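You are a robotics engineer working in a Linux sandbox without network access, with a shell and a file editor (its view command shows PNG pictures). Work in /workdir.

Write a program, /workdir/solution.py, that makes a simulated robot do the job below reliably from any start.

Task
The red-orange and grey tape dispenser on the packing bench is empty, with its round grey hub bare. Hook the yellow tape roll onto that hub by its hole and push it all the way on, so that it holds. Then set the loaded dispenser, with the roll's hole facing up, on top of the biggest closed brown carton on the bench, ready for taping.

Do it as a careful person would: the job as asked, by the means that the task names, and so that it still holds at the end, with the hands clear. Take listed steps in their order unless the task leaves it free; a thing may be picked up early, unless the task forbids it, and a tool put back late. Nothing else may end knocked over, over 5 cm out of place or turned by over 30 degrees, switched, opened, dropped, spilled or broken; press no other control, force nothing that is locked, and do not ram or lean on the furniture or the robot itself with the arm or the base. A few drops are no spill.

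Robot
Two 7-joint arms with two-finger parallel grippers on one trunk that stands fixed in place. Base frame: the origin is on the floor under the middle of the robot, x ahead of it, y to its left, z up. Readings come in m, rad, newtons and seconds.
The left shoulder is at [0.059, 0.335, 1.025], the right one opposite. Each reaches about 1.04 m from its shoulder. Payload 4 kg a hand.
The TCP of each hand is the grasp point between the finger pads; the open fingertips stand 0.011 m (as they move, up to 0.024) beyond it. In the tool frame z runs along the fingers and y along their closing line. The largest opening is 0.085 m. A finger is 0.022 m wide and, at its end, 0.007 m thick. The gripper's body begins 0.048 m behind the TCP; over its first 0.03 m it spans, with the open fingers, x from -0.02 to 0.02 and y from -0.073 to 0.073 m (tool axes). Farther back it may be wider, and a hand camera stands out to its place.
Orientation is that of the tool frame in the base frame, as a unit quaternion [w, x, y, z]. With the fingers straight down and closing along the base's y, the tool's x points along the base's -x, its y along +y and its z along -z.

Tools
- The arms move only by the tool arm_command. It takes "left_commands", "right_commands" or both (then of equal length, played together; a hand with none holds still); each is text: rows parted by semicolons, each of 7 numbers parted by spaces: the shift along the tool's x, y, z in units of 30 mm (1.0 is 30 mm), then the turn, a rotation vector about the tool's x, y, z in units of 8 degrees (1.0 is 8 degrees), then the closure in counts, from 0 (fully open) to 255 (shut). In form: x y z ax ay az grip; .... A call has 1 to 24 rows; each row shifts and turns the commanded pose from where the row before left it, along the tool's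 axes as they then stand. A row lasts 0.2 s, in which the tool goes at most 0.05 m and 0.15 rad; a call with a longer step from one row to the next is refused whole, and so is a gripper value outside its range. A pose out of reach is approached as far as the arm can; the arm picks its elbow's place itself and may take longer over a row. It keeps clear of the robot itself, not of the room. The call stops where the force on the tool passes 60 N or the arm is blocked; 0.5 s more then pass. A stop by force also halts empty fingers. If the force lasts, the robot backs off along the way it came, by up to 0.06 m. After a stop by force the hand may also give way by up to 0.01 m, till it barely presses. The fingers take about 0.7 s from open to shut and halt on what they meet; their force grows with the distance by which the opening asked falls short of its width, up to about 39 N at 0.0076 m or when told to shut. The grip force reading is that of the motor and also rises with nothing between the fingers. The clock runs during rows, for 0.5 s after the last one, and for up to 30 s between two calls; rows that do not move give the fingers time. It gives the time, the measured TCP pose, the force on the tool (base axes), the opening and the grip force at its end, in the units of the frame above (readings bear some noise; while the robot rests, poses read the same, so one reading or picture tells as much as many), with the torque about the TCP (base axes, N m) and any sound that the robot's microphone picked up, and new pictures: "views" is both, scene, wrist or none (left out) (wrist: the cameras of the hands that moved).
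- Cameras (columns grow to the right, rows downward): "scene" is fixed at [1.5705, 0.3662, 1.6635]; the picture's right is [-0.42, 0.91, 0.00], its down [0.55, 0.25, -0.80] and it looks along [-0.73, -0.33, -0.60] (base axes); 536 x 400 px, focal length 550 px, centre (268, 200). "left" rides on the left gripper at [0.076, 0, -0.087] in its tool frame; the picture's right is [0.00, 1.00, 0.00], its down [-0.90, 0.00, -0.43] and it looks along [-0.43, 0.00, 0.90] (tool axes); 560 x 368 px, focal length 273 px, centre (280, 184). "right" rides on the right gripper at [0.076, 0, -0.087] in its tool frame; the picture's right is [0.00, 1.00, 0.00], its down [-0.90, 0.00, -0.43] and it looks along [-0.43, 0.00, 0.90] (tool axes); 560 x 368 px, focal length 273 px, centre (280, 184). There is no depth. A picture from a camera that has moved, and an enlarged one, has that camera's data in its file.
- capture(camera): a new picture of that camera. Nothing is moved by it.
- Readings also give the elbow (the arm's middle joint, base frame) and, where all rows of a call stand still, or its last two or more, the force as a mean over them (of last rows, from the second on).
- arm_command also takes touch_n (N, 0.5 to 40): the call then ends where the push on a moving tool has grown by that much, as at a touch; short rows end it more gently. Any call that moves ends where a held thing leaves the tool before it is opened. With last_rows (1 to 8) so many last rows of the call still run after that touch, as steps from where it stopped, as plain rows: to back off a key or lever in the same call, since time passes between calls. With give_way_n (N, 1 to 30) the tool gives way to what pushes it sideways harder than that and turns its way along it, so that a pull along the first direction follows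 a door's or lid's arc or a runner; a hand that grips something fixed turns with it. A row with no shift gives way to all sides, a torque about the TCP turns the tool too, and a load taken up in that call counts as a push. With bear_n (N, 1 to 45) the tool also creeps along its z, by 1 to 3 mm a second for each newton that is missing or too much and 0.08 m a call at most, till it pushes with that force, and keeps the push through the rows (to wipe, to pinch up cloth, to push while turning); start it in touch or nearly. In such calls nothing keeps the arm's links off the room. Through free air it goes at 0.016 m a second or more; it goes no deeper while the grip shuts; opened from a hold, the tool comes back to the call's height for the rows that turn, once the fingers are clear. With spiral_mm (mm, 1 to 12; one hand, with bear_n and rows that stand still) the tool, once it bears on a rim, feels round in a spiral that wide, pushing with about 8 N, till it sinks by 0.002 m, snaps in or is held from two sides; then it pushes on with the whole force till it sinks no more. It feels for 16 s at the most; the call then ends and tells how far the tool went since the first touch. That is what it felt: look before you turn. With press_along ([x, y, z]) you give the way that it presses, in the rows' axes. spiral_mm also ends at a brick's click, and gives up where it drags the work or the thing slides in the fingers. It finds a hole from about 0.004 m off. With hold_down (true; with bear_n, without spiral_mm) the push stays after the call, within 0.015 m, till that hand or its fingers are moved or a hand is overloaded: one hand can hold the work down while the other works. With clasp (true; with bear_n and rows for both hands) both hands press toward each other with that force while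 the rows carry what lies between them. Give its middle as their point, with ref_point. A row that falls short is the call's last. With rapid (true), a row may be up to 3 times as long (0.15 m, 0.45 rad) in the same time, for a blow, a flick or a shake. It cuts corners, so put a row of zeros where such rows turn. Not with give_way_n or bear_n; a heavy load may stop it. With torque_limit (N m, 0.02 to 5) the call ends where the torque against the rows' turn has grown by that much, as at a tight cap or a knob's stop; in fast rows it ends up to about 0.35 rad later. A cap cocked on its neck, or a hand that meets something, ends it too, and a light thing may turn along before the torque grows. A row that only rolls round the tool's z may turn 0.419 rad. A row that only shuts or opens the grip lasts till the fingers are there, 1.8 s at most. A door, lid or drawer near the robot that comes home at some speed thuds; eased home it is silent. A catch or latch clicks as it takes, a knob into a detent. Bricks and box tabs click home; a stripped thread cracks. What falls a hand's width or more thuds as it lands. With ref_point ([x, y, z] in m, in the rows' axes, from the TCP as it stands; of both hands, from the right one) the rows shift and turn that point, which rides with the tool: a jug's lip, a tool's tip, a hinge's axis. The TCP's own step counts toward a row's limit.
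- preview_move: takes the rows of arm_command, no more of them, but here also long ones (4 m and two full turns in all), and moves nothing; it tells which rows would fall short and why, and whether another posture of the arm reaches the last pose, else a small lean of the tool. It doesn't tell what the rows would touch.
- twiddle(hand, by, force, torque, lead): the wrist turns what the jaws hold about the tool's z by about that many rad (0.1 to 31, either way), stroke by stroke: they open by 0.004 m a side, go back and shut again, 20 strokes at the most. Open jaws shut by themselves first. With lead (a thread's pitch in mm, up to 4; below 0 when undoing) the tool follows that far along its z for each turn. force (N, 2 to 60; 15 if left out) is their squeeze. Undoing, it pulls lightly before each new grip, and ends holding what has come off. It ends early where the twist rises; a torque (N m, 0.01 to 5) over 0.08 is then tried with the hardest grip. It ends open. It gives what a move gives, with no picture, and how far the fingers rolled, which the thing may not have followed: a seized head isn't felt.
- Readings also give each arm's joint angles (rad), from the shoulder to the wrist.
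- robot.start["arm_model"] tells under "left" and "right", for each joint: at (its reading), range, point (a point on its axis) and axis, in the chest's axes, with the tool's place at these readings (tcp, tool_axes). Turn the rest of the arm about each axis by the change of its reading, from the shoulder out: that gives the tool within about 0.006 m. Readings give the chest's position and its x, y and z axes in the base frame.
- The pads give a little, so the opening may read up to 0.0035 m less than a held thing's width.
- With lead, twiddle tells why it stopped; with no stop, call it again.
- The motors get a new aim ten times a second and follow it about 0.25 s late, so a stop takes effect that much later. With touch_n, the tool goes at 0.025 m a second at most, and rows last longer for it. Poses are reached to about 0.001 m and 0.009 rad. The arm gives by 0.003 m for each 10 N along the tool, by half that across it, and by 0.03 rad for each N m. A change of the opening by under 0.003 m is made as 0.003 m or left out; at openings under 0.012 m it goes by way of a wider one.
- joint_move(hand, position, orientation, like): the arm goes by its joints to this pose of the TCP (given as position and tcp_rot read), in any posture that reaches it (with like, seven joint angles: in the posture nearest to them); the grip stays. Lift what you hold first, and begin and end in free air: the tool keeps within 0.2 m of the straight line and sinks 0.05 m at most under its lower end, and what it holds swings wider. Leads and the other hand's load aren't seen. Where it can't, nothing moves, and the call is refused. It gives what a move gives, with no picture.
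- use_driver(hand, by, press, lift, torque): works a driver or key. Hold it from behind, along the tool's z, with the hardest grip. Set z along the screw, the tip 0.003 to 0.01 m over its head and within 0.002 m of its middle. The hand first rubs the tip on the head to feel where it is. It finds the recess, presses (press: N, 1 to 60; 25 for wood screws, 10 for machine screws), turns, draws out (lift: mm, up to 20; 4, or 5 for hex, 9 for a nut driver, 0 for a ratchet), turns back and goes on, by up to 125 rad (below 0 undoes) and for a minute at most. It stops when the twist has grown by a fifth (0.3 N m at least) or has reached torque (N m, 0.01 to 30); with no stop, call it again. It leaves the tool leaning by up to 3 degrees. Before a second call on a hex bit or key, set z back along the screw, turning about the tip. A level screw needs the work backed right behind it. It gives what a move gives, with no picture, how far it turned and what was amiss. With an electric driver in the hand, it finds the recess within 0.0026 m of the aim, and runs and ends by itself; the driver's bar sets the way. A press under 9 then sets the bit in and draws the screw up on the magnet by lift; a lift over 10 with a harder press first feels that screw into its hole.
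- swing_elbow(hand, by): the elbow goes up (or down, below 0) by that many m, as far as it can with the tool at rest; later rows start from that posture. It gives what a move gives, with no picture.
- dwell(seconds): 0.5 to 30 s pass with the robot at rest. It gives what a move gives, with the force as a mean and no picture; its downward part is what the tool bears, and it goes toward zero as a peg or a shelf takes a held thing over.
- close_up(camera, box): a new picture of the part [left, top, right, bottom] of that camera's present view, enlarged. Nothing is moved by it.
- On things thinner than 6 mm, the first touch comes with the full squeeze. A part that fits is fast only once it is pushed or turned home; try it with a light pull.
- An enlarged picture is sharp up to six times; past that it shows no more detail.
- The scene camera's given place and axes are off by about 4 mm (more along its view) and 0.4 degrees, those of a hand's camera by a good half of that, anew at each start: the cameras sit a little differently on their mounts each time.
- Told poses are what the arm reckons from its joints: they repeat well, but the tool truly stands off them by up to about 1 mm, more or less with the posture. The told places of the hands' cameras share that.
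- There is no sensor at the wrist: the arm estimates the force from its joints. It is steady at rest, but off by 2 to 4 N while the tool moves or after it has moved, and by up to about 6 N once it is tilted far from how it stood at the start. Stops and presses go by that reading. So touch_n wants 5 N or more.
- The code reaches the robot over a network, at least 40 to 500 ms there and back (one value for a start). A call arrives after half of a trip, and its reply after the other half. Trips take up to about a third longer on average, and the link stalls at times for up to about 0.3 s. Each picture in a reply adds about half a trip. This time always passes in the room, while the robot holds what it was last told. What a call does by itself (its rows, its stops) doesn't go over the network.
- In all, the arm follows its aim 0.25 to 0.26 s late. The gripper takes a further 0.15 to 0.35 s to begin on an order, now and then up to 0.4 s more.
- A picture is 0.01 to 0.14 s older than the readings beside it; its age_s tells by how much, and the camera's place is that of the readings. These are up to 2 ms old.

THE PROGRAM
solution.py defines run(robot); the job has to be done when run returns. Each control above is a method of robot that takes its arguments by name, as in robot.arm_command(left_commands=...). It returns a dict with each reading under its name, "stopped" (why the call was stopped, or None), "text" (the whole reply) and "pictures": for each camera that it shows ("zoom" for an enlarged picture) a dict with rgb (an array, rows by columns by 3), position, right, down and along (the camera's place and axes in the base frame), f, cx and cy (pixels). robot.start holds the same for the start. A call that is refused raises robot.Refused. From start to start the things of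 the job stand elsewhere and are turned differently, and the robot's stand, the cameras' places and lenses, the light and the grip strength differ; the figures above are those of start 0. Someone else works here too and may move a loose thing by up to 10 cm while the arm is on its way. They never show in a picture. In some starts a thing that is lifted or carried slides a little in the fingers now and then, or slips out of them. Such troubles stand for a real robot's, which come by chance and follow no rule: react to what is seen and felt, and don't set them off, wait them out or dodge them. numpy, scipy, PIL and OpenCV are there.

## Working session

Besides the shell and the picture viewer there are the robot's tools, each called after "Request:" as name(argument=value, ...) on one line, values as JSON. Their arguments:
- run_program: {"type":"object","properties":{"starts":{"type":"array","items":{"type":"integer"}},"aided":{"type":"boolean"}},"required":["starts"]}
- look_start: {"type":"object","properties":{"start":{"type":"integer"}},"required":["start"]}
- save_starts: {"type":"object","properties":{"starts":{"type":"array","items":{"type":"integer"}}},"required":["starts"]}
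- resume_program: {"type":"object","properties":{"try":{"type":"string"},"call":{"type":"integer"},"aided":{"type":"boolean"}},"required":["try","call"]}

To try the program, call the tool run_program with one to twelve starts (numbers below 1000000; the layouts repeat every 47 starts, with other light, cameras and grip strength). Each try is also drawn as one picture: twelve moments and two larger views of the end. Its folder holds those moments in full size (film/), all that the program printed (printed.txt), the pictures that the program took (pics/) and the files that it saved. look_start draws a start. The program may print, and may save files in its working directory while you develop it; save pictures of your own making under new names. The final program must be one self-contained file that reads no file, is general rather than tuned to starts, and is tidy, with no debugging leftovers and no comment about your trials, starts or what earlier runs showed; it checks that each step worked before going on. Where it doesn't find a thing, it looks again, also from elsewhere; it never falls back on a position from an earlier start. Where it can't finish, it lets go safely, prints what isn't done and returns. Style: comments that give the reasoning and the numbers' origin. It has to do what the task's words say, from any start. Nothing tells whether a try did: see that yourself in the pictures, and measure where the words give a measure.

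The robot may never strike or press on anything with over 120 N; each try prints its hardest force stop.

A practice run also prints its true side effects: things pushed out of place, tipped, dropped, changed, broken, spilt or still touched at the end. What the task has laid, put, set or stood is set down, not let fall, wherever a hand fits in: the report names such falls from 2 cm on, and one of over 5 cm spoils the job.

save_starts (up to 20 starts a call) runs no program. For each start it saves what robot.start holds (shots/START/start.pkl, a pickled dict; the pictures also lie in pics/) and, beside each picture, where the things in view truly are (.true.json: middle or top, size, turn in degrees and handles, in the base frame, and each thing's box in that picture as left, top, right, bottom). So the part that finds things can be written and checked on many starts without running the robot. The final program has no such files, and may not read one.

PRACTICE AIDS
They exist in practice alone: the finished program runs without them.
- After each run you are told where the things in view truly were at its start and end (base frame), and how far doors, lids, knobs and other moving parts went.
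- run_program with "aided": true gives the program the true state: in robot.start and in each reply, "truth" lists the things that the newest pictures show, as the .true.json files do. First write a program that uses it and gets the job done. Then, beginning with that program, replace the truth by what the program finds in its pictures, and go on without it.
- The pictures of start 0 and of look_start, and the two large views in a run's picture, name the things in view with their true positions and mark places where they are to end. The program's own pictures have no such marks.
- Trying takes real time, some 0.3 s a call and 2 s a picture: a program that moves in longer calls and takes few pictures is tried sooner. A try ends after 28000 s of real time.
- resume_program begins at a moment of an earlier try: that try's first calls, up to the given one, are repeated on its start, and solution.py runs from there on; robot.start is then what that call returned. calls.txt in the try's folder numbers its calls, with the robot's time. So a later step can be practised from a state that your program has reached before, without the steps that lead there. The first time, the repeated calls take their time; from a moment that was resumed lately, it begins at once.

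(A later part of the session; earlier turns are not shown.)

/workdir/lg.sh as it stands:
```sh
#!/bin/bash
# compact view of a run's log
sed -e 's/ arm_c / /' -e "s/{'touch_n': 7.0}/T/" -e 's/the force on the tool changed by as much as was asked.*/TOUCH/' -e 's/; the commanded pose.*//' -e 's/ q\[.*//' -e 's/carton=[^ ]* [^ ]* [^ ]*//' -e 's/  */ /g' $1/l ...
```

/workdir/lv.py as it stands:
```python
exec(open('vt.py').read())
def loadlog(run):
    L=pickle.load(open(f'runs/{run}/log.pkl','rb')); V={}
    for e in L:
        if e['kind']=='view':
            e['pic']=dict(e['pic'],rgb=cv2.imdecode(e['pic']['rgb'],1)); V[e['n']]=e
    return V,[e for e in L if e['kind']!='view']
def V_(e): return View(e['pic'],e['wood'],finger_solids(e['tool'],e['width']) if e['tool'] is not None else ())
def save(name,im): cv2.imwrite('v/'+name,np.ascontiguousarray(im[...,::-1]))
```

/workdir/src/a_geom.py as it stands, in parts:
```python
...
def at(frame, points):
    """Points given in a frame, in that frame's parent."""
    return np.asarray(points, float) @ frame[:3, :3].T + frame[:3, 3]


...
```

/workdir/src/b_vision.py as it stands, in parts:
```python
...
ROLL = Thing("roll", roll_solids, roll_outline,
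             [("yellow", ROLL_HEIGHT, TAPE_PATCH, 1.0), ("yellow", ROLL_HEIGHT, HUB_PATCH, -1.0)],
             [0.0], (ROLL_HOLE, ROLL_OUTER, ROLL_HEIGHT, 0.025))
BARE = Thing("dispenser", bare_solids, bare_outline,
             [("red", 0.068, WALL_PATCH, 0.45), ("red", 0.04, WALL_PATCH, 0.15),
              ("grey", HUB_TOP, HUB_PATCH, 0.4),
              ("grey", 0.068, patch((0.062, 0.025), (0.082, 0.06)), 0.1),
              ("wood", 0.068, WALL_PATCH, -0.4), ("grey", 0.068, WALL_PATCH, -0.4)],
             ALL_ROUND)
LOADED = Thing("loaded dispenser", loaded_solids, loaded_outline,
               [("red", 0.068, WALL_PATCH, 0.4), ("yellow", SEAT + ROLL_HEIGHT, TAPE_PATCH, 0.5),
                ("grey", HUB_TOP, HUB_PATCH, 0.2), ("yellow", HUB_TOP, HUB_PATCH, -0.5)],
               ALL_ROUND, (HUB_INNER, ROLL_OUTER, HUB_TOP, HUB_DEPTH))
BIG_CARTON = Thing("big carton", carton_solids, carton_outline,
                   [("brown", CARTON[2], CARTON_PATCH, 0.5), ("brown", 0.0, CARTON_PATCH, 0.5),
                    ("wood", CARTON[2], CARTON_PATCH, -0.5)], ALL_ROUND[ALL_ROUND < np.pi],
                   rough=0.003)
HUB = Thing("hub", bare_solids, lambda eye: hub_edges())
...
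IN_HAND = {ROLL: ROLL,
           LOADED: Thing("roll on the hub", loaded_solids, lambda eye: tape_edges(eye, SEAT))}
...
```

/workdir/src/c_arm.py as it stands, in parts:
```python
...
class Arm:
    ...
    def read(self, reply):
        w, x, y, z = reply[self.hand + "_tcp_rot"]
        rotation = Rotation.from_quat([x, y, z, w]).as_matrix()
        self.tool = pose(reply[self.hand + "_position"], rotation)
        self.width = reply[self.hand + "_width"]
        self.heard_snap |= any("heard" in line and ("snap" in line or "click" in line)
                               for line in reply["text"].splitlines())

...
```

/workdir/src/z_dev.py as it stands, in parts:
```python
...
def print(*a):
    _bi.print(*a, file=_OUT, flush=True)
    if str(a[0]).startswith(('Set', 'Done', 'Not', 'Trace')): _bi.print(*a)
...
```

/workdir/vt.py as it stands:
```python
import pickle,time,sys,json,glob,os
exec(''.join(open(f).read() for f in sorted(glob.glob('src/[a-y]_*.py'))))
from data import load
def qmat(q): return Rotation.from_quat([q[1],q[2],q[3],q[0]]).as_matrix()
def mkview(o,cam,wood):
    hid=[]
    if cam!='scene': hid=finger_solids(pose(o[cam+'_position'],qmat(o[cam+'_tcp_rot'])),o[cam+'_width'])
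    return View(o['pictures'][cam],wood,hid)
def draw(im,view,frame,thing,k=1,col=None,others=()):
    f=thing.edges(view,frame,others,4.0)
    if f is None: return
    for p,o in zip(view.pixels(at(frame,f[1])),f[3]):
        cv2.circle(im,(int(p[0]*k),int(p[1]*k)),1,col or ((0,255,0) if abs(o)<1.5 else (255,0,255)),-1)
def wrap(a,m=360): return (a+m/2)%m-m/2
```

Request:
run_program(starts=[62,88,52,53,54,55,56,57,58,59,60,61], aided=true)

```text
start 62: the program ran to its end; ended at 105 s after 58 calls; force stops 0; side effects: none; picture: runs/023_start62/film.png
truly, at the start (base frame, m): dispenser hub middle [0.642, 0.152, 0.743], turned to -0.0 degrees (shut 0.0, open 360.0); tape dispenser middle [0.632, 0.133, 0.749], turned -175.0 degrees; big carton middle [0.955, -0.096, 0.775], turned -27.0 degrees; wide tape roll middle [0.72, 0.33, 0.74], turned -90.0 degrees
truly, at the end (base frame, m): dispenser hub middle [0.966, -0.083, 0.873], turned to -5.6 degrees (shut 0.0, open 360.0); tape dispenser middle [0.953, -0.1, 0.879], turned 173.0 degrees; big carton middle [0.955, -0.096, 0.775], turned -27.0 degrees; packing carton front flap middle [0.92, 0.515, 0.87], turned to 6.0 degrees (shut -90.0, open 60.0)
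truly, parts that move: dispenser hub turns from 0 (shut) to 360 (open) degrees: -0 at the start, -9.1 to 0.7 on the way, -5.6 at the end; packing carton front flap turns from -90 (shut) to 60 (open) degrees: 6 at the start, 6 to 6 on the way, 6 at the end; packing carton right flap turns from -90 (shut) to 60 (open) degrees: 5 at the start, 5 to 5 on the way, 5 at the end; packing carton left flap turns from -90 (shut) to 60 (open) degrees: 7 at the start, 7 to 7 on the way, 7 at the end; packing carton back flap turns from -90 (shut) to 60 (open) degrees: 4 at the start, 4 to 4 on the way, 4 at the end; sheet end turns from -120 (shut) to 120 (open) degrees: 0 at the start, 0 to 0 on the way, 0 at the end; sheet end turns from -120 (shut) to 120 (open) degrees: 0 at the start, 0 to 0 on the way, 0 at the end; sheet end turns from -120 (shut) to 120 (open) degrees: 0 at the start, 0 to 0 on the way, 0 at the end
Done: the loaded dispenser stands on the big carton.

start 88: the program ran to its end; ended at 98 s after 51 calls; force stops 0; side effects: none; picture: runs/023_start88/film.png
truly, at the start (base frame, m): dispenser hub middle [0.851, 0.009, 0.743], turned to -0.0 degrees (shut 0.0, open 360.0); tape dispenser middle [0.844, 0.029, 0.749], turned 52.0 degrees; big carton middle [0.856, -0.213, 0.775], turned 111.0 degrees
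truly, at the end (base frame, m): dispenser hub middle [0.865, -0.225, 0.873], turned to 10.4 degrees (shut 0.0, open 360.0); tape dispenser middle [0.853, -0.208, 0.879], turned 68.0 degrees; big carton middle [0.856, -0.213, 0.775], turned 111.0 degrees; wide tape roll middle [0.865, -0.225, 0.873], turned -89.0 degrees; packing carton front flap middle [0.87, 0.515, 0.87], turned to 6.0 degrees (shut -90.0, open 60.0); packing carton right flap middle [0.93, 0.43, 0.866], turned to 5.0 degrees (shut -90.0, open 60.0)
truly, parts that move: dispenser hub turns from 0 (shut) to 360 (open) degrees: -0 at the start, -0.1 to 10.4 on the way, 10.4 at the end; packing carton front flap turns from -90 (shut) to 60 (open) degrees: 6 at the start, 6 to 6 on the way, 6 at the end; packing carton right flap turns from -90 (shut) to 60 (open) degrees: 5 at the start, 5 to 5 on the way, 5 at the end; packing carton back flap turns from -90 (shut) to 60 (open) degrees: 4 at the start, 4 to 4 on the way, 4 at the end; packing carton left flap turns from -90 (shut) to 60 (open) degrees: 7 at the start, 7 to 7 on the way, 7 at the end; sheet end turns from -120 (shut) to 120 (open) degrees: 0 at the start, 0 to 0 on the way, 0 at the end; sheet end turns from -120 (shut) to 120 (open) degrees: 0 at the start, 0 to 0 on the way, 0 at the end; sheet end turns from -120 (shut) to 120 (open) degrees: -0 at the start, -0 to -0 on the way, -0 at the end
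Done: the loaded dispenser stands on the big carton.

start 52: the program ran to its end; ended at 111 s after 49 calls; force stops 0; side effects: none; picture: runs/023_start52/film.png
truly, at the start (base frame, m): dispenser hub middle [0.845, 0.062, 0.743], turned to -0.0 degrees (shut 0.0, open 360.0); tape dispenser middle [0.865, 0.07, 0.749], turned -35.0 degrees; big carton middle [0.828, -0.273, 0.775], turned -79.0 degrees; wide tape roll middle [0.67, 0.28, 0.74], turned -90.0 degrees
truly, at the end (base frame, m): dispenser hub middle [0.811, -0.262, 0.873], turned to 1.1 degrees (shut 0.0, open 360.0); tape dispenser middle [0.832, -0.259, 0.879], turned -47.0 degrees; big carton middle [0.828, -0.273, 0.775], turned -79.0 degrees; wide tape roll middle [0.811, -0.262, 0.873], turned -118.0 degrees; packing carton front flap middle [0.87, 0.465, 0.87], turned to 6.0 degrees (shut -90.0, open 60.0); packing carton right flap middle [0.93, 0.38, 0.866], turned to 5.0 degrees (shut -90.0, open 60.0)
truly, parts that move: dispenser hub turns from 0 (shut) to 360 (open) degrees: -0 at the start, -2.9 to 2.1 on the way, 1.1 at the end; packing carton right flap turns from -90 (shut) to 60 (open) degrees: 5 at the start, 5 to 5 on the way, 5 at the end; packing carton front flap turns from -90 (shut) to 60 (open) degrees: 6 at the start, 6 to 6 on the way, 6 at the end; packing carton back flap turns from -90 (shut) to 60 (open) degrees: 4 at the start, 4 to 4 on the way, 4 at the end; packing carton left flap turns from -90 (shut) to 60 (open) degrees: 7 at the start, 7 to 7 on the way, 7 at the end; sheet end turns from -120 (shut) to 120 (open) degrees: 0 at the start, 0 to 0 on the way, 0 at the end; sheet end turns from -120 (shut) to 120 (open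) degrees: 0 at the start, 0 to 0 on the way, 0 at the end; sheet end turns from -120 (shut) to 120 (open) degrees: 0 at the start, 0 to 0 on the way, 0 at the end
Done: the loaded dispenser stands on the big carton.

start 53: the program ran to its end; ended at 124 s after 62 calls; force stops 0; side effects: none; picture: runs/023_start53/film.png
truly, at the start (base frame, m): dispenser hub middle [0.615, -0.061, 0.743], turned to -0.0 degrees (shut 0.0, open 360.0); tape dispenser middle [0.61, -0.04, 0.749], turned 45.0 degrees; big carton middle [0.828, -0.276, 0.775], turned -97.0 degrees; wide tape roll middle [0.67, 0.23, 0.74], turned -90.0 degrees
truly, at the end (base frame, m): dispenser hub middle [0.821, -0.29, 0.873], turned to 5.1 degrees (shut 0.0, open 360.0); tape dispenser middle [0.827, -0.27, 0.879], turned 16.0 degrees; big carton middle [0.828, -0.276, 0.775], turned -97.0 degrees; wide tape roll middle [0.821, -0.29, 0.873], turned -135.0 degrees; packing carton front flap middle [0.87, 0.415, 0.87], turned to 6.0 degrees (shut -90.0, open 60.0); packing carton right flap middle [0.93, 0.331, 0.866], turned to 5.0 degrees (shut -90.0, open 60.0); packing carton left flap middle [0.93, 0.5, 0.866], turned to 7.0 degrees (shut -90.0, open 60.0)
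truly, parts that move: dispenser hub turns from 0 (shut) to 360 (open) degrees: -0 at the start, -0.5 to 5.1 on the way, 5.1 at the end; packing carton front flap turns from -90 (shut) to 60 (open) degrees: 6 at the start, 6 to 6 on the way, 6 at the end; packing carton right flap turns from -90 (shut) to 60 (open) degrees: 5 at the start, 5 to 5 on the way, 5 at the end; packing carton left flap turns from -90 (shut) to 60 (open) degrees: 7 at the start, 7 to 7 on the way, 7 at the end; packing carton back flap turns from -90 (shut) to 60 (open) degrees: 4 at the start, 4 to 4 on the way, 4 at the end
Done: the loaded dispenser stands on the big carton.

start 54: the program ran to its end; ended at 119 s after 57 calls; force stops 0; side effects: none; picture: runs/023_start54/film.png
truly, at the start (base frame, m): dispenser hub middle [0.641, 0.07, 0.743], turned to -0.0 degrees (shut 0.0, open 360.0); tape dispenser middle [0.62, 0.071, 0.749], turned 119.0 degrees; big carton middle [0.921, -0.134, 0.775], turned -92.0 degrees; wide tape roll middle [0.67, 0.28, 0.74], turned -90.0 degrees
truly, at the end (base frame, m): dispenser hub middle [0.931, -0.145, 0.873], turned to 0.6 degrees (shut 0.0, open 360.0); tape dispenser middle [0.914, -0.132, 0.879], turned 85.0 degrees; big carton middle [0.921, -0.134, 0.775], turned -92.0 degrees; packing carton front flap middle [0.87, 0.465, 0.87], turned to 6.0 degrees (shut -90.0, open 60.0); packing carton right flap middle [0.93, 0.38, 0.866], turned to 5.0 degrees (shut -90.0, open 60.0)
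truly, parts that move: dispenser hub turns from 0 (shut) to 360 (open) degrees: -0 at the start, -1.4 to 0.6 on the way, 0.6 at the end; packing carton front flap turns from -90 (shut) to 60 (open) degrees: 6 at the start, 6 to 6 on the way, 6 at the end; packing carton right flap turns from -90 (shut) to 60 (open) degrees: 5 at the start, 5 to 5 on the way, 5 at the end; packing carton left flap turns from -90 (shut) to 60 (open) degrees: 7 at the start, 7 to 7 on the way, 7 at the end; packing carton back flap turns from -90 (shut) to 60 (open) degrees: 4 at the start, 4 to 4 on the way, 4 at the end; parcel scale tare button slides from 0 (shut) to 2 (open) mm: -0 at the start, -0 to -0 on the way, -0 at the end; sheet end turns from -120 (shut) to 120 (open) degrees: 0 at the start, 0 to 0 on the way, 0 at the end; sheet end turns from -120 (shut) to 120 (open) degrees: 0 at the start, 0 to 0 on the way, 0 at the end
Done: the loaded dispenser stands on the big carton.

start 55: the program ran to its end; ended at 123 s after 62 calls; force stops 0; side effects: none; picture: runs/023_start55/film.png
truly, at the start (base frame, m): dispenser hub middle [0.626, 0.189, 0.743], turned to -0.0 degrees (shut 0.0, open 360.0); tape dispenser middle [0.63, 0.168, 0.749], turned -137.0 degrees; big carton middle [0.958, -0.171, 0.775], turned 62.0 degrees; wide tape roll middle [0.72, 0.33, 0.74], turned -90.0 degrees
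truly, at the end (base frame, m): dispenser hub middle [0.966, -0.149, 0.873], turned to -2.9 degrees (shut 0.0, open 360.0); tape dispenser middle [0.962, -0.17, 0.879], turned -160.0 degrees; big carton middle [0.958, -0.171, 0.775], turned 62.0 degrees; packing carton front flap middle [0.92, 0.515, 0.87], turned to 6.0 degrees (shut -90.0, open 60.0)
truly, parts that move: dispenser hub turns from 0 (shut) to 360 (open) degrees: -0 at the start, -4.5 to 2.3 on the way, -2.9 at the end; packing carton front flap turns from -90 (shut) to 60 (open) degrees: 6 at the start, 6 to 6 on the way, 6 at the end; packing carton right flap turns from -90 (shut) to 60 (open) degrees: 5 at the start, 5 to 5 on the way, 5 at the end; packing carton left flap turns from -90 (shut) to 60 (open) degrees: 7 at the start, 7 to 7 on the way, 7 at the end; packing carton back flap turns from -90 (shut) to 60 (open) degrees: 4 at the start, 4 to 4 on the way, 4 at the end; sheet end turns from -120 (shut) to 120 (open) degrees: 0 at the start, 0 to 0 on the way, 0 at the end; sheet end turns from -120 (shut) to 120 (open) degrees: 0 at the start, 0 to 0 on the way, 0 at the end; sheet end turns from -120 (shut) to 120 (open) degrees: 0 at the start, 0 to 0 on the way, 0 at the end
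Done: the loaded dispenser stands on the big carton.

start 56: the program ran to its end; ended at 129 s after 57 calls; force stops 0; side effects: none; picture: runs/023_start56/film.png
truly, at the start (base frame, m): dispenser hub middle [0.591, -0.134, 0.743], turned to -0.0 degrees (shut 0.0, open 360.0); tape dispenser middle [0.612, -0.14, 0.749], turned -72.0 degrees; big carton middle [0.96, -0.183, 0.775], turned -78.0 degrees
truly, at the end (base frame, m): dispenser hub middle [0.951, -0.174, 0.873], turned to 3.6 degrees (shut 0.0, open 360.0); tape dispenser middle [0.972, -0.179, 0.879], turned -71.0 degrees; big carton middle [0.96, -0.183, 0.775], turned -78.0 degrees; packing carton front flap middle [0.92, 0.465, 0.87], turned to 6.0 degrees (shut -90.0, open 60.0)
truly, parts that move: dispenser hub turns from 0 (shut) to 360 (open) degrees: -0 at the start, -1.5 to 3.6 on the way, 3.6 at the end; packing carton front flap turns from -90 (shut) to 60 (open) degrees: 6 at the start, 6 to 6 on the way, 6 at the end; packing carton right flap turns from -90 (shut) to 60 (open) degrees: 5 at the start, 5 to 5 on the way, 5 at the end; packing carton back flap turns from -90 (shut) to 60 (open) degrees: 4 at the start, 4 to 4 on the way, 4 at the end; packing carton left flap turns from -90 (shut) to 60 (open) degrees: 7 at the start, 7 to 7 on the way, 7 at the end; sheet end turns from -120 (shut) to 120 (open) degrees: 0 at the start, 0 to 0 on the way, 0 at the end; sheet end turns from -120 (shut) to 120 (open) degrees: 0 at the start, 0 to 0 on the way, 0 at the end; sheet end turns from -120 (shut) to 120 (open) degrees: 0 at the start, 0 to 0 on the way, 0 at the end
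Done: the loaded dispenser stands on the big carton.

start 57: the program ran to its end; ended at 91 s after 48 calls; force stops 0; side effects: none; picture: runs/023_start57/film.png
truly, at the start (base frame, m): dispenser hub middle [0.6, -0.008, 0.743], turned to -0.0 degrees (shut 0.0, open 360.0); tape dispenser middle [0.621, -0.009, 0.749], turned -60.0 degrees; big carton middle [0.695, -0.243, 0.775], turned -15.0 degrees; wide tape roll middle [0.67, 0.28, 0.74], turned -90.0 degrees
truly, at the end (base frame, m): dispenser hub middle [0.69, -0.228, 0.873], turned to -3.7 degrees (shut 0.0, open 360.0); tape dispenser middle [0.71, -0.236, 0.879], turned -79.0 degrees; big carton middle [0.695, -0.243, 0.775], turned -15.0 degrees; wide tape roll middle [0.69, -0.228, 0.873], turned -143.0 degrees; packing carton front flap middle [0.87, 0.465, 0.87], turned to 6.0 degrees (shut -90.0, open 60.0); packing carton right flap middle [0.93, 0.38, 0.866], turned to 5.0 degrees (shut -90.0, open 60.0)
truly, parts that move: dispenser hub turns from 0 (shut) to 360 (open) degrees: -0 at the start, -3.7 to 1.1 on the way, -3.7 at the end; packing carton front flap turns from -90 (shut) to 60 (open) degrees: 6 at the start, 6 to 6 on the way, 6 at the end; packing carton right flap turns from -90 (shut) to 60 (open) degrees: 5 at the start, 5 to 5 on the way, 5 at the end; packing carton back flap turns from -90 (shut) to 60 (open) degrees: 4 at the start, 4 to 4 on the way, 4 at the end; packing carton left flap turns from -90 (shut) to 60 (open) degrees: 7 at the start, 7 to 7 on the way, 7 at the end
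Done: the loaded dispenser stands on the big carton.

start 58: the program ran to its end; ended at 94 s after 49 calls; force stops 0; side effects: none; picture: runs/023_start58/film.png
truly, at the start (base frame, m): dispenser hub middle [0.84, 0.101, 0.743], turned to -0.0 degrees (shut 0.0, open 360.0); tape dispenser middle [0.82, 0.107, 0.749], turned 105.0 degrees; big carton middle [0.809, -0.133, 0.775], turned 28.0 degrees
truly, at the end (base frame, m): dispenser hub middle [0.826, -0.14, 0.873], turned to 3.1 degrees (shut 0.0, open 360.0); tape dispenser middle [0.806, -0.132, 0.879], turned 100.0 degrees; big carton middle [0.809, -0.133, 0.775], turned 28.0 degrees; wide tape roll middle [0.826, -0.14, 0.873], turned -106.0 degrees; packing carton front flap middle [0.92, 0.515, 0.87], turned to 6.0 degrees (shut -90.0, open 60.0)
truly, parts that move: dispenser hub turns from 0 (shut) to 360 (open) degrees: -0 at the start, -1.2 to 3.1 on the way, 3.1 at the end; packing carton front flap turns from -90 (shut) to 60 (open) degrees: 6 at the start, 6 to 6 on the way, 6 at the end; packing carton right flap turns from -90 (shut) to 60 (open) degrees: 5 at the start, 5 to 5 on the way, 5 at the end; packing carton left flap turns from -90 (shut) to 60 (open) degrees: 7 at the start, 7 to 7 on the way, 7 at the end; packing carton back flap turns from -90 (shut) to 60 (open) degrees: 4 at the start, 4 to 4 on the way, 4 at the end; sheet end turns from -120 (shut) to 120 (open) degrees: 0 at the start, 0 to 0 on the way, 0 at the end
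Done: the loaded dispenser stands on the big carton.

start 59: the program ran to its end; ended at 96 s after 48 calls; force stops 0; side effects: none; picture: runs/023_start59/film.png
truly, at the start (base frame, m): dispenser hub middle [0.591, -0.084, 0.743], turned to -0.0 degrees (shut 0.0, open 360.0); tape dispenser middle [0.598, -0.064, 0.749], turned 13.0 degrees; big carton middle [0.907, -0.255, 0.775], turned 134.0 degrees; wide tape roll middle [0.67, 0.28, 0.74], turned -90.0 degrees
truly, at the end (base frame, m): dispenser hub middle [0.897, -0.254, 0.873], turned to 2.1 degrees (shut 0.0, open 360.0); tape dispenser middle [0.914, -0.241, 0.879], turned -19.0 degrees; big carton middle [0.907, -0.255, 0.775], turned 134.0 degrees; packing carton front flap middle [0.87, 0.465, 0.87], turned to 6.0 degrees (shut -90.0, open 60.0); wide tape roll middle [0.897, -0.254, 0.873], turned -149.0 degrees; packing carton right flap middle [0.93, 0.38, 0.866], turned to 5.0 degrees (shut -90.0, open 60.0)
truly, parts that move: dispenser hub turns from 0 (shut) to 360 (open) degrees: -0 at the start, -1.6 to 3.3 on the way, 2.1 at the end; packing carton front flap turns from -90 (shut) to 60 (open) degrees: 6 at the start, 6 to 6 on the way, 6 at the end; packing carton right flap turns from -90 (shut) to 60 (open) degrees: 5 at the start, 5 to 5 on the way, 5 at the end; packing carton back flap turns from -90 (shut) to 60 (open) degrees: 4 at the start, 4 to 4 on the way, 4 at the end; packing carton left flap turns from -90 (shut) to 60 (open) degrees: 7 at the start, 7 to 7 on the way, 7 at the end; sheet end turns from -120 (shut) to 120 (open) degrees: 0 at the start, 0 to 0 on the way, 0 at the end; sheet end turns from -120 (shut) to 120 (open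) degrees: 0 at the start, 0 to 0 on the way, 0 at the end; sheet end turns from -120 (shut) to 120 (open) degrees: 0 at the start, 0 to 0 on the way, 0 at the end
Done: the loaded dispenser stands on the big carton.

start 60: the program ran to its end; ended at 100 s after 49 calls; force stops 0; side effects: none; picture: runs/023_start60/film.png
truly, at the start (base frame, m): dispenser hub middle [0.756, 0.057, 0.743], turned to -0.0 degrees (shut 0.0, open 360.0); tape dispenser middle [0.765, 0.076, 0.749], turned 7.0 degrees; big carton middle [0.873, -0.285, 0.775], turned 36.0 degrees; wide tape roll middle [0.67, 0.23, 0.74], turned -90.0 degrees
truly, at the end (base frame, m): dispenser hub middle [0.863, -0.289, 0.873], turned to 5.3 degrees (shut 0.0, open 360.0); tape dispenser middle [0.881, -0.279, 0.879], turned -29.0 degrees; big carton middle [0.873, -0.285, 0.775], turned 36.0 degrees; wide tape roll middle [0.863, -0.289, 0.873], turned -141.0 degrees; packing carton front flap middle [0.87, 0.415, 0.87], turned to 6.0 degrees (shut -90.0, open 60.0); packing carton right flap middle [0.93, 0.33, 0.866], turned to 5.0 degrees (shut -90.0, open 60.0); packing carton left flap middle [0.93, 0.5, 0.866], turned to 7.0 degrees (shut -90.0, open 60.0)
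truly, parts that move: dispenser hub turns from 0 (shut) to 360 (open) degrees: -0 at the start, -1.5 to 5.3 on the way, 5.3 at the end; packing carton front flap turns from -90 (shut) to 60 (open) degrees: 6 at the start, 6 to 6 on the way, 6 at the end; packing carton right flap turns from -90 (shut) to 60 (open) degrees: 5 at the start, 5 to 5 on the way, 5 at the end; packing carton left flap turns from -90 (shut) to 60 (open) degrees: 7 at the start, 7 to 7 on the way, 7 at the end; packing carton back flap turns from -90 (shut) to 60 (open) degrees: 4 at the start, 4 to 4 on the way, 4 at the end; sheet end turns from -120 (shut) to 120 (open) degrees: 0 at the start, 0 to 0 on the way, 0 at the end; sheet end turns from -120 (shut) to 120 (open) degrees: 0 at the start, 0 to 0 on the way, 0 at the end; sheet end turns from -120 (shut) to 120 (open) degrees: 0 at the start, 0 to 0 on the way, 0 at the end
Done: the loaded dispenser stands on the big carton.

start 61: the program ran to its end; ended at 112 s after 48 calls; force stops 0; side effects: none; picture: runs/023_start61/film.png
truly, at the start (base frame, m): dispenser hub middle [0.795, -0.032, 0.743], turned to -0.0 degrees (shut 0.0, open 360.0); tape dispenser middle [0.785, -0.051, 0.749], turned -176.0 degrees; big carton middle [0.884, -0.262, 0.775], turned 111.0 degrees
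truly, at the end (base frame, m): dispenser hub middle [0.902, -0.259, 0.873], turned to -2.6 degrees (shut 0.0, open 360.0); tape dispenser middle [0.887, -0.274, 0.879], turned 168.0 degrees; big carton middle [0.884, -0.262, 0.775], turned 111.0 degrees; wide tape roll middle [0.902, -0.259, 0.873], turned -128.0 degrees
truly, parts that move: dispenser hub turns from 0 (shut) to 360 (open) degrees: -0 at the start, -2.6 to 0.4 on the way, -2.6 at the end; packing carton front flap turns from -90 (shut) to 60 (open) degrees: 6 at the start, 6 to 6 on the way, 6 at the end; packing carton right flap turns from -90 (shut) to 60 (open) degrees: 5 at the start, 5 to 5 on the way, 5 at the end; packing carton left flap turns from -90 (shut) to 60 (open) degrees: 7 at the start, 7 to 7 on the way, 7 at the end; packing carton back flap turns from -90 (shut) to 60 (open) degrees: 4 at the start, 4 to 4 on the way, 4 at the end; parcel scale tare button slides from 0 (shut) to 2 (open) mm: -0 at the start, -0 to -0 on the way, -0 at the end; sheet end turns from -120 (shut) to 120 (open) degrees: 0 at the start, 0 to 0 on the way, 0 at the end
Done: the loaded dispenser stands on the big carton.
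```

```bash
cd /workdir; python3 dg.py 023 | cut -c1-400
```

```text
023_start52 STtlPDtdlS hubs 1 snap 1 push [] tilt 2.1 F4.2 dispenser[31]0.59 []
023_start53 STtlPDtdlS hubs 2 snap 1 push [20, 30, 40] tilt 0.5 F3.6 hub[53]0.63 []
023_start54 STtlPDtdlS hubs 1 snap 1 push [20, 30, 40] tilt 3.0 F7.6  []
023_start55 STtlPDtdlS hubs 2 snap 1 push [20, 30, 40] tilt 7.0 F4.4  []
023_start56 STtlPDtdlS hubs 1 snap 1 push [20, 30, 40, 40] tilt 0.4 F11.7  []
023_start57 STtlPDtdlS hubs 1 snap 1 push [] tilt 0.8 F4.7 roll[8]0.61 []
023_start58 STtlPDtdlS hubs 1 snap 1 push [] tilt 1.5 F4.3 hub[40]0.51 []
023_start59 STtlPDtdlS hubs 1 snap 1 push [] tilt 1.6 F6.3  []
023_start60 STtlPDtdlS hubs 1 snap 1 push [] tilt 0.6 F4.3  []
023_start61 STtlPDtdlS hubs 1 snap 1 push [] tilt 1.2 F5.3  []
023_start62 STtlPDtdlS hubs 2 snap 1 push [] tilt 5.2 F5.2 hub[47]0.61 []
023_start88 STtlPDtdlS hubs 1 snap 1 push [] tilt 2.5 F5.1  []
```

```bash
cd /workdir && for s in 53 55 62; do ./lg.sh runs/023_start$s | awk '/== take/{c++} c==1' | awk '/== let_go/{exit} {print}' | sed -n '9,40p' | cut -c1-150; echo; done;  ./lg.sh runs/023_start56 | awk '/== push_home/{c=1} /== deliver/{c=0} c' | cut -c1-150
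```

```text
[12] t37.8 left r3 p[0.6552, 0.1866, 0.7927] F[0.1, -0.3, -2.5] w0.0231
[13] t38.8 left r1 p[0.6547, 0.1866, 0.8118] F[-0.1, 0.7, -2.6] w0.0231
[14] t40.9 left r7 p[0.6391, 0.0255, 0.8761] F[-0.5, 0.0, -2.7] w0.0231
[15] capture left roll=[0.67, 0.063, 0.843]/-112.0/0 dispenser=[0.61, -0.04, 0.749]/45.0/0 
 fit [15] roll q0.94 [0.6706 0.0656 0.8075] yaw 44 tilt 0.3 err [ 0.6 2.4 -5.5]
 fit [15] dispenser q0.98 [ 0.6145 -0.0587 0.705 ] yaw 45 tilt 0.0 err [-0.5 2.3 -5. ]
 fit [15] hub q1.00 [ 0.6145 -0.0586 0.7051] yaw 45 tilt 0.0 err [-0.5 2.4 -4.9]
[16] t43.5 left r6 p[0.5858, -0.0991, 0.8767] F[0.7, 0.4, -2.1] w0.0231
[17] capture left roll=[0.617, -0.062, 0.843]/-112.0/0 dispenser=[0.61, -0.04, 0.749]/45.0/0 
 fit [17] roll q0.98 [ 0.6174 -0.0594 0.8077] yaw 43 tilt 0.4 err [ 0.2 2.8 -5.3]
[18] t45.3 left r3 p[0.5861, -0.099, 0.8528] F[0.5, -1.5, -2.5] w0.0231
[19] t47.5 left r21 T p[0.5864, -0.0998, 0.8404] F[1.7, 0.5, -1.6] w0.0231
 ! stopped in row 8 (left hand): TOUCH
[20] t49.0 left r4 p[0.5831, -0.0981, 0.8779] F[-0.3, 0.2, -3.3] w0.0231
[21] t51.1 left r6 p[0.6261, 0.0269, 0.8772] F[1.2, -0.1, -2.9] w0.0231
[22] capture left roll=[0.656, 0.065, 0.845]/-110.0/0 dispenser=[0.61, -0.04, 0.749]/45.0/0 
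 fit [22] roll q0.94 [0.6563 0.068 0.8083] yaw 43 tilt 0.5 err [ 0.4 2.8 -6.7]
 fit [22] dispenser q0.95 [ 0.6145 -0.0586 0.7048] yaw 46 tilt 0.0 err [-0.5 2.4 -5.2]
 fit [22] hub q0.97 [ 0.6145 -0.0586 0.7049] yaw 46 tilt 0.0 err [-0.5 2.4 -5.1]
[23] t53.8 left r6 p[0.5844, -0.0981, 0.877] F[0.3, -0.8, -3.3] w0.0231
[24] capture left roll=[0.614, -0.061, 0.844]/-110.0/0 dispenser=[0.61, -0.04, 0.749]/45.0/0 
 fit [24] roll q0.99 [ 0.6139 -0.0585 0.8085] yaw 42 tilt 0.4 err [-0.1 2.7 -5.5]
[25] t55.5 left r3 p[0.5852, -0.098, 0.8531] F[1.2, -1.1, -2.6] w0.0231
[26] t60.3 left r21 T p[0.5861, -0.0983, 0.8041] F[2.3, 0.1, -2.0] w0.0231
 ! stopped in row 20 (left hand): TOUCH
[27] t61.3 left r1 p[0.586, -0.0988, 0.8064] F[0.7, -1.0, -3.0] w0.0231

[12] t33.2 left r3 p[0.7183, 0.3803, 0.7926] F[1.3, -0.3, -2.1] w0.0227
[13] t34.6 left r3 p[0.7187, 0.3794, 0.8627] F[1.4, -0.2, -4.4] w0.0227
[14] t37.9 left r13 p[0.5637, 0.1151, 0.8759] F[1.4, -0.1, -4.2] w0.0224
[15] capture left roll=[0.557, 0.068, 0.842]/-103.0/3 dispenser=[0.63, 0.168, 0.749]/-137.0/0 
 fit [15] roll q0.97 [0.5598 0.0696 0.8155] yaw -43 tilt 2.9 err [1.3 2.1 3.4]
 fit [15] dispenser q0.96 [0.6286 0.1922 0.7124] yaw -137 tilt 0.0 err [2.6 3.2 2.4]
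 fit [15] hub q0.99 [0.6285 0.1911 0.7142] yaw -137 tilt 0.0 err [2.5 2.1 4.2]
[16] t40.5 left r6 p[0.6355, 0.2362, 0.8777] F[0.3, -0.2, -3.4] w0.0224
[17] capture left roll=[0.627, 0.19, 0.844]/-103.0/1 dispenser=[0.63, 0.168, 0.749]/-137.0/0 
 fit [17] roll q1.00 [0.6285 0.1925 0.8173] yaw -43 tilt 0.7 err [1.4 2.1 3.3]
[18] t42.1 left r3 p[0.636, 0.2367, 0.8534] F[0.1, -0.7, -2.1] w0.0224
[19] t44.3 left r21 T p[0.6357, 0.236, 0.842] F[2.1, 0.2, -0.5] w0.0224
 ! stopped in row 7 (left hand): TOUCH
[20] t45.8 left r4 p[0.6347, 0.2363, 0.8773] F[1.5, -2.0, -3.4] w0.0224
[21] t47.6 left r6 p[0.5794, 0.1175, 0.8767] F[2.4, 1.4, -2.7] w0.0224
[22] capture left roll=[0.575, 0.069, 0.845]/-100.0/7 dispenser=[0.63, 0.168, 0.749]/-137.0/0 
 fit [22] roll q0.94 [0.5802 0.069 0.8184] yaw -42 tilt 7.0 err [1.8 1.4 3.2]
 fit [22] dispenser q0.98 [0.6288 0.1921 0.7126] yaw -137 tilt 0.0 err [2.8 3.1 2.6]
 fit [22] hub q0.99 [0.6289 0.1911 0.7145] yaw -137 tilt 0.0 err [2.9 2.1 4.5]
[23] t50.2 left r6 p[0.6347, 0.2371, 0.8771] F[0.7, -1.0, -1.9] w0.0224
[24] capture left roll=[0.627, 0.191, 0.844]/-100.0/1 dispenser=[0.63, 0.168, 0.749]/-137.0/0 
 fit [24] roll q1.00 [0.6294 0.1925 0.8167] yaw -42 tilt 0.4 err [2.2 1.4 2.7]
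[25] t52.0 left r3 p[0.6341, 0.2366, 0.8543] F[2.3, -0.8, -2.1] w0.0224
[26] t56.6 left r21 T p[0.6344, 0.2362, 0.8043] F[3.0, -1.0, -1.0] w0.0224
 ! stopped in row 20 (left hand): TOUCH
[27] t57.5 left r1 p[0.6346, 0.2361, 0.8064] F[0.9, -0.6, -3.1] w0.0224

[12] t31.2 left r3 p[0.7144, 0.3731, 0.7926] F[0.1, -1.6, -2.2] w0.0232
[13] t32.5 left r3 p[0.7143, 0.3717, 0.8624] F[-2.0, -0.7, -3.6] w0.0232
[14] t35.6 left r13 p[0.5892, 0.0768, 0.8756] F[0.5, -0.4, -5.2] w0.0228
[15] capture left roll=[0.584, 0.029, 0.842]/-104.0/3 dispenser=[0.632, 0.133, 0.749]/-175.0/0 
 fit [15] roll q0.96 [0.5832 0.0245 0.8146] yaw -32 tilt 3.1 err [-2.3 -3.9 2.5]
 fit [15] dispenser q0.85 [0.64 0.1506 0.71 ] yaw -174 tilt 0.0 err [-2. -1.4 0. ]
 fit [15] hub q0.99 [0.6399 0.1487 0.7132] yaw -174 tilt 0.0 err [-2.1 -3.3 3.2]
[16] t37.8 left r6 p[0.6494, 0.1997, 0.8776] F[-0.4, -1.1, -2.5] w0.0228
[17] capture left roll=[0.642, 0.154, 0.844]/-105.0/0 dispenser=[0.632, 0.133, 0.749]/-175.0/0 
 fit [17] roll q0.99 [0.64 0.1497 0.8163] yaw -34 tilt 0.2 err [-1.9 -4.4 2.3]
[18] t39.1 left r3 p[0.6501, 0.199, 0.8539] F[0.6, -0.7, -2.6] w0.0223
[19] t41.0 left r21 T p[0.65, 0.1992, 0.8436] F[1.2, -0.4, 0.5] w0.0223
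 ! stopped in row 7 (left hand): TOUCH
[20] t42.4 left r4 p[0.6491, 0.1989, 0.8786] F[0.0, -1.3, -4.2] w0.0223
[21] t44.1 left r6 p[0.5808, 0.0862, 0.8775] F[1.9, 1.5, -3.2] w0.0223
[22] capture left roll=[0.572, 0.039, 0.843]/-108.0/5 dispenser=[0.632, 0.133, 0.749]/-175.0/0 
 fit [22] roll q0.96 [0.5719 0.0339 0.8153] yaw -39 tilt 4.6 err [-2.2 -4.1 2.2]
 fit [22] dispenser q0.95 [0.6399 0.1504 0.7104] yaw -174 tilt 0.0 err [-2.1 -1.6 0.4]
 fit [22] hub q0.99 [0.6396 0.1486 0.7136] yaw -174 tilt 0.0 err [-2.4 -3.4 3.6]
[23] t46.4 left r6 p[0.6525, 0.198, 0.88] F[1.6, 0.1, -1.9] w0.0221
[24] capture left roll=[0.644, 0.152, 0.844]/-108.0/5 dispenser=[0.632, 0.133, 0.749]/-175.0/0 
 fit [24] roll q0.97 [0.644 0.1471 0.8164] yaw -39 tilt 5.2 err [-2.6 -4.2 2.2]
[25] t47.7 left r3 p[0.6532, 0.1977, 0.8579] F[-0.5, 0.3, -3.1] w0.0221
[26] t52.6 left r21 T p[0.6537, 0.1987, 0.8034] F[-1.0, 0.4, -0.1] w0.0221
 ! stopped in row 21 (left hand): TOUCH
[27] t53.3 left r1 p[0.6532, 0.1988, 0.8057] F[-1.2, 0.2, -2.2] w0.0221

== push_home
[22] t56.5 left r3 p[0.5961, -0.1382, 0.8481] F[-2.6, 1.5, 0.9] w0.0451
[23] t58.1 left r1 p[0.596, -0.1381, 0.8476] F[-3.0, 1.6, 0.7] w0.0851
[24] capture left roll=[0.591, -0.136, 0.745]/-122.0/0 dispenser=[0.612, -0.141, 0.749]/-72.0/0 
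 fit [24] roll q0.97 [ 0.5919 -0.1378 0.7157] yaw -73 tilt 0.0 err [ 0.9 -1.8 0.7]
[25] t60.2 left r3 p[0.5961, -0.14, 0.8053] F[-1.6, -0.2, -0.7] w0.0851
[26] t62.9 left r10 T p[0.5962, -0.1403, 0.789] F[-0.2, 2.3, 1.7] w0.0851
 ! stopped in row 9 (left hand): TOUCH
[27] t63.9 left r1 p[0.5979, -0.1401, 0.7922] F[-0.9, 1.1, 0.0] w0.0851
[28] t66.8 left r24 {'touch_n': 20} p[0.5968, -0.1392, 0.7894] F[0.2, -0.7, 1.0] w0.0851
 ! stopped in row 10 (left hand): TOUCH
[29] t67.8 left r1 p[0.5967, -0.1396, 0.7911] F[-0.6, -0.9, -0.1] w0.0851
[30] t71.4 left r24 {'touch_n': 30} p[0.5958, -0.1395, 0.7891] F[0.5, -0.4, 1.4] w0.0851
 ! stopped in row 14 (left hand): TOUCH
[31] t72.5 left r1 p[0.5977, -0.1406, 0.7906] F[0.1, -2.3, -1.1] w0.0851
[32] t76.6 left r24 {'touch_n': 40} p[0.5976, -0.1406, 0.7893] F[-0.9, -1.7, 3.6] w0.0851
 ! stopped in row 17 (left hand): TOUCH
[33] t77.7 left r1 p[0.5973, -0.1397, 0.79] F[0.0, -1.1, 0.0] w0.0851
[34] t79.3 left r4 p[0.5965, -0.1398, 0.7888] F[3.3, 0.4, 11.7] w0.0856
[35] t83.4 left r24 {'touch_n': 40} p[0.5967, -0.1397, 0.788] F[-1.8, -0.7, 2.6] w0.0851
 ! heard: snap
 ! stopped in row 16 (left hand): TOUCH
[36] t85.0 left r4 p[0.5963, -0.1401, 0.8472] F[-1.1, 0.2, -2.6] w0.0851
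```

```bash
cd /workdir && cat > s1.py <<'EOF'
exec(open('lv.py').read())
import sys
ims=[]
TH={t.name:t for t in (ROLL,BARE,LOADED,BIG_CARTON,HUB,IN_HAND[LOADED])}
for a in sys.argv[1:]:
    run,n=a.split(':'); n=int(n); V,F=loadlog(run)
    e=V[n]; v=V_(e); k=1.4
    im=cv2.resize(e['pic']['rgb'],None,fx=k,fy=k,interpolation=cv2.INTER_CUBIC)
    for f in F:
        if f['n']==n: draw(im,v,f['frame'],TH[f['thing']],k)
    ims.append(cv2.copyMakeBorder(im,0,560-im.shape[0],0,784-im.shape[1],cv2.BORDER_CONSTANT))
while len(ims)%2: ims.append(ims[0]*0)
save('s.png',np.vstack([np.hstack(ims[i:i+2]) for i in range(0,len(ims),2)]))
EOF
python3 s1.py 023_start52:31 023_start57:8 023_start58:40 023_start53:53
```

```text
(no output)
```

View /workdir/v/s.png

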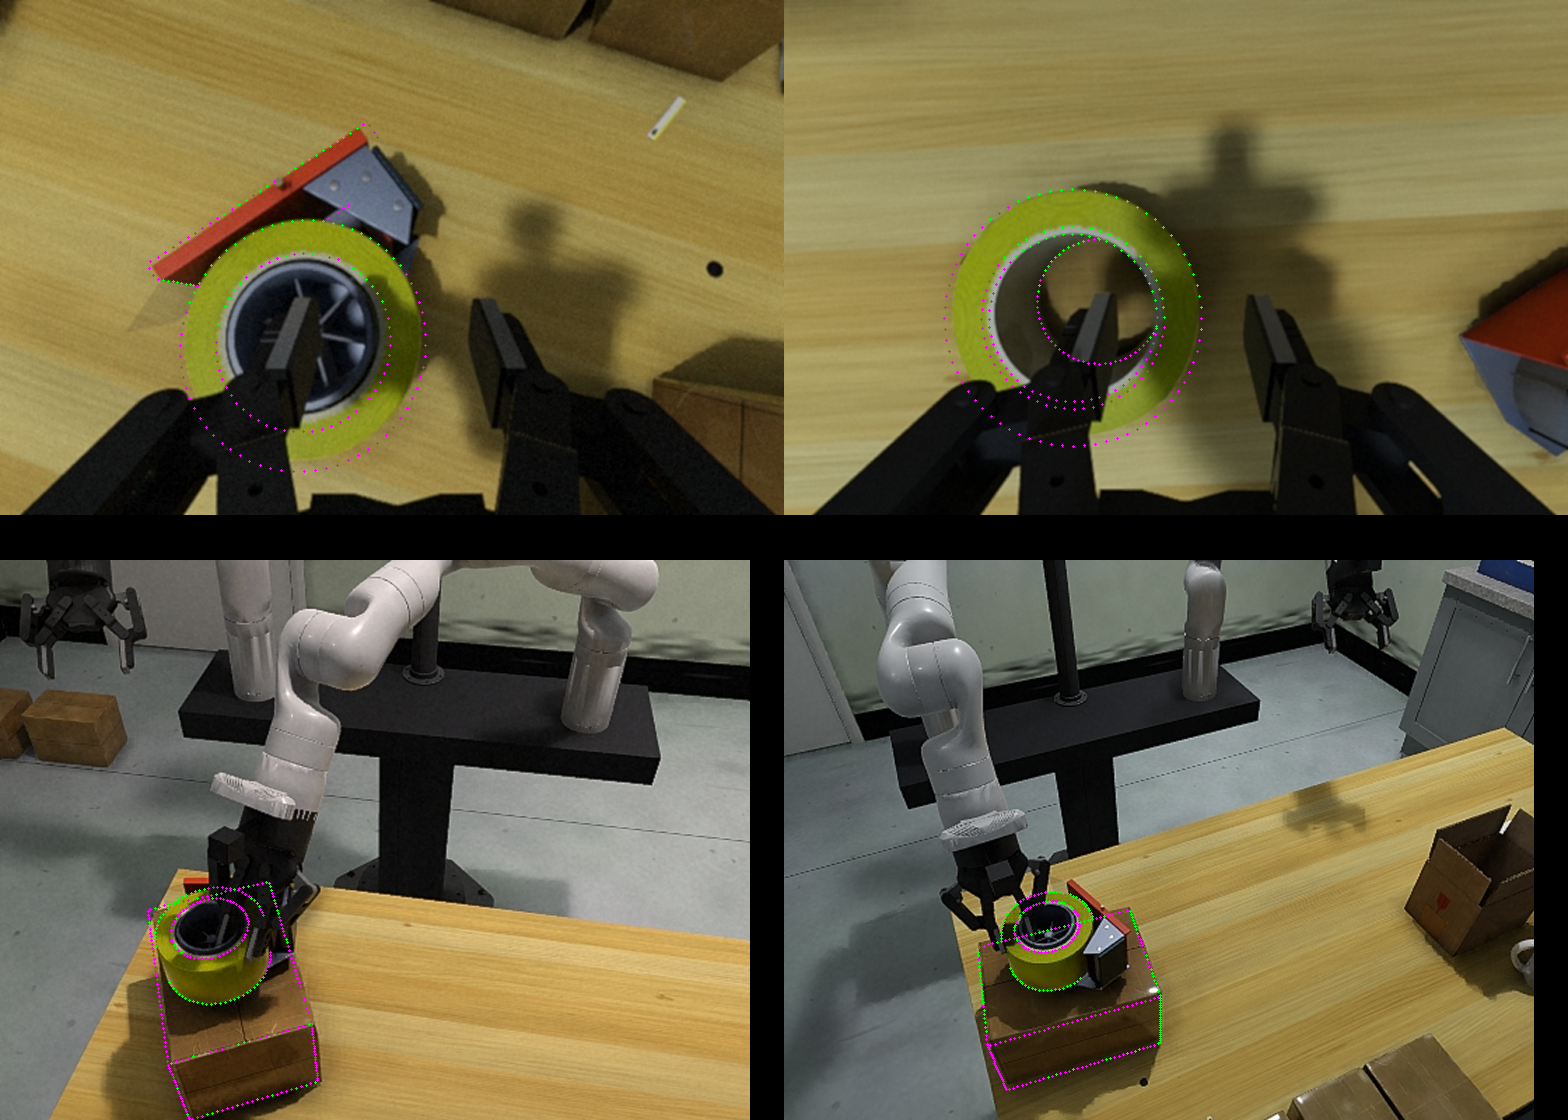

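```bash
cd /workdir && cat > t10.py <<'EOF'
exec(open('lv.py').read())
for run in ['023_start53','023_start55','023_start62','023_start56']:
    V,F=loadlog(run)
    print(run,[(n,e['cam'][0],*np.round(at(np.linalg.inv(e['tool']),e['pic']['position'])*1000,1).tolist()) for n,e in V.items() if e['tool'] is not None])
print(V[3]['pic'].keys())
EOF
python3 t10.py; cat runs/023_start53/calls.txt | sed -n 14,20p | cut -c1-200
```

```text
023_start53 [(4, 'l', 77.5, -0.2, -86.9), (5, 'r', 76.5, 0.2, -85.2), (8, 'l', 76.7, -0.6, -87.8), (15, 'l', 76.5, -1.0, -87.6), (17, 'l', 75.8, -1.2, -87.1), (22, 'l', 76.9, -0.7, -87.4), (24, 'l', 76.4, -0.1, -87.5), (32, 'l', 76.1, -1.1, -88.1), (45, 'r', 76.8, 1.0, -85.8), (52, 'r', 77.3, -0.6, -86.9), (61, 'l', 77.0, -0.7, -86.5), (62, 'r', 76.4, 0.6, -85.3)]
023_start55 [(4, 'l', 76.8, -0.4, -87.6), (5, 'r', 76.5, -1.1, -85.8), (8, 'l', 76.2, -0.8, -87.9), (15, 'l', 76.0, -1.4, -87.3), (17, 'l', 75.9, -0.9, -88.2), (22, 'l', 76.1, -0.1, -87.9), (24, 'l', 76.2, -0.9, -87.9), (32, 'l', 75.8, -1.0, -88.0), (45, 'r', 76.6, -0.7, -85.7), (52, 'r', 76.8, -0.9, -86.7), (61, 'l', 76.5, -1.3, -87.4), (62, 'r', 76.0, -0.8, -85.8)]
023_start62 [(4, 'l', 76.4, 1.2, -88.0), (5, 'r', 74.5, -0.3, -88.0), (8, 'l', 75.6, 0.5, -87.7), (15, 'l', 75.6, 0.7, -87.9), (17, 'l', 75.5, 0.1, -88.3), (22, 'l', 75.7, 0.6, -88.1), (24, 'l', 75.4, 0.3, -87.8), (32, 'r', 74.4, -1.2, -86.9), (38, 'r', 74.7, -0.8, -87.5), (46, 'r', 74.2, -0.5, -87.8), (57, 'l', 75.9, 0.7, -87.7), (58, 'r', 74.7, -0.1, -87.9)]
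023_start56 [(4, 'l', 76.6, 0.5, -86.9), (5, 'r', 75.7, 0.9, -86.4), (8, 'l', 76.6, 0.5, -87.6), (14, 'l', 76.6, 0.8, -87.4), (16, 'l', 76.5, 1.0, -87.1), (24, 'l', 76.7, 0.2, -87.5), (40, 'r', 75.2, 1.2, -87.2), (47, 'r', 75.3, 1.2, -86.5), (56, 'l', 76.4, -0.1, -86.7), (57, 'r', 75.8, 1.0, -86.4)]
dict_keys(['position', 'right', 'down', 'along', 'f', 'cx', 'cy', 'age_s', 'rgb'])
14 40.9 s arm_command
15 41.1 s capture
16 43.5 s arm_command
17 43.7 s capture
18 45.3 s arm_command
19 47.5 s arm_command
20 49.0 s arm_command
```

```bash
cd /workdir && cat > solution.py <<'EOF'
import numpy as np
from scipy.spatial.transform import Rotation
H='left'
def run(robot):
    def show(tag,o):
        if H+'_position' not in o: print(tag,list(o.keys()),o['text']); return
        w,x,y,z=o[H+'_tcp_rot']; R=Rotation.from_quat([x,y,z,w]); c=''
        if H in o.get('pictures',{}): c=np.round(R.inv().apply(np.array(o['pictures'][H]['position'])-o[H+'_position'])*1000,1)
        print(tag,o.get('clock'),o[H+'_position'],np.round(R.as_euler('zyx',degrees=True),2),c)
    show('start',robot.start)
    o=robot.capture(camera=H); show('cap',o)
    if H in o['pictures']: print(o['pictures'][H]['position'])
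    for k in range(2): show('dwell',robot.dwell(seconds=0.5))
    o=robot.capture(camera=H); show('cap',o); print(o['pictures'][H]['position'])
    for s in (1,-1,1,-1):
        show('move',robot.arm_command(left_commands='; '.join([f'0 {0.8*s} 0 0 0 0 255']*5),views='wrist'))
        for k in range(2): show('dwell',robot.dwell(seconds=0.5))
EOF
```

```text
(no output)
```

Request:
resume_program(try="023_start53", call=16)

```text
start 53: the program ran to its end; ended at 64 s after 16 calls; force stops 0; side effects: dispenser roll is still touched; picture: runs/024_start53/film.png
truly, at the start (base frame, m): dispenser hub middle [0.615, -0.061, 0.743], turned to -0.0 degrees (shut 0.0, open 360.0); tape dispenser middle [0.61, -0.04, 0.749], turned 45.0 degrees; big carton middle [0.828, -0.276, 0.775], turned -97.0 degrees; wide tape roll middle [0.67, 0.23, 0.74], turned -90.0 degrees
truly, at the end (base frame, m): dispenser hub middle [0.615, -0.061, 0.743], turned to -0.0 degrees (shut 0.0, open 360.0); tape dispenser middle [0.61, -0.04, 0.749], turned 45.0 degrees; big carton middle [0.828, -0.276, 0.775], turned -97.0 degrees; wide tape roll middle [0.617, -0.062, 0.844], turned -112.0 degrees
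truly, parts that move: dispenser hub turns from 0 (shut) to 360 (open) degrees: -0 at the start, -0 to -0 on the way, -0 at the end; packing carton front flap turns from -90 (shut) to 60 (open) degrees: 6 at the start, 6 to 6 on the way, 6 at the end; packing carton right flap turns from -90 (shut) to 60 (open) degrees: 5 at the start, 5 to 5 on the way, 5 at the end; packing carton left flap turns from -90 (shut) to 60 (open) degrees: 7 at the start, 7 to 7 on the way, 7 at the end; packing carton back flap turns from -90 (shut) to 60 (open) degrees: 4 at the start, 4 to 4 on the way, 4 at the end
start 43.5 [0.5857, -0.0988, 0.8766] [ 36.32  20.9  165.36] 
cap ['stopped', 'text', 'taken', 'pictures'] taken
[ 0.6127 -0.1154  0.9881]
dwell 45.1 [0.5855, -0.0985, 0.8762] [ 36.43  20.88 165.34] 
dwell 46.3 [0.5855, -0.0985, 0.8762] [ 36.43  20.88 165.34] 
cap ['stopped', 'text', 'taken', 'pictures'] taken
[ 0.6128 -0.1155  0.9885]
move 48.4 [0.5195, -0.1979, 0.8755] [ 36.3   20.94 165.47] [ 76.7  -0.7 -87.6]
dwell 49.7 [0.5192, -0.1981, 0.876] [ 36.43  20.88 165.34] 
dwell 51.0 [0.5192, -0.1981, 0.876] [ 36.43  20.88 165.34] 
move 52.8 [0.5862, -0.0983, 0.8771] [ 36.34  21.01 165.32] [ 76.7  -1.1 -87.7]
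dwell 54.2 [0.5859, -0.0988, 0.8764] [ 36.43  20.88 165.34] 
dwell 55.4 [0.5859, -0.0989, 0.8765] [ 36.43  20.88 165.34] 
move 57.3 [0.5191, -0.1983, 0.8758] [ 36.43  20.88 165.34] [ 76.5  -0.6 -87.6]
dwell 58.6 [0.5193, -0.1982, 0.8762] [ 36.43  20.88 165.34] 
dwell 59.8 [0.5192, -0.1982, 0.8762] [ 36.43  20.88 165.34] 
move 61.5 [0.5856, -0.0996, 0.8766] [ 36.61  20.8  165.08] [ 76.6  -0.9 -87.5]
dwell 62.9 [0.5856, -0.0984, 0.876] [ 36.41  20.78 165.38] 
dwell 64.1 [0.5856, -0.0983, 0.8759] [ 36.41  20.78 165.38]
```

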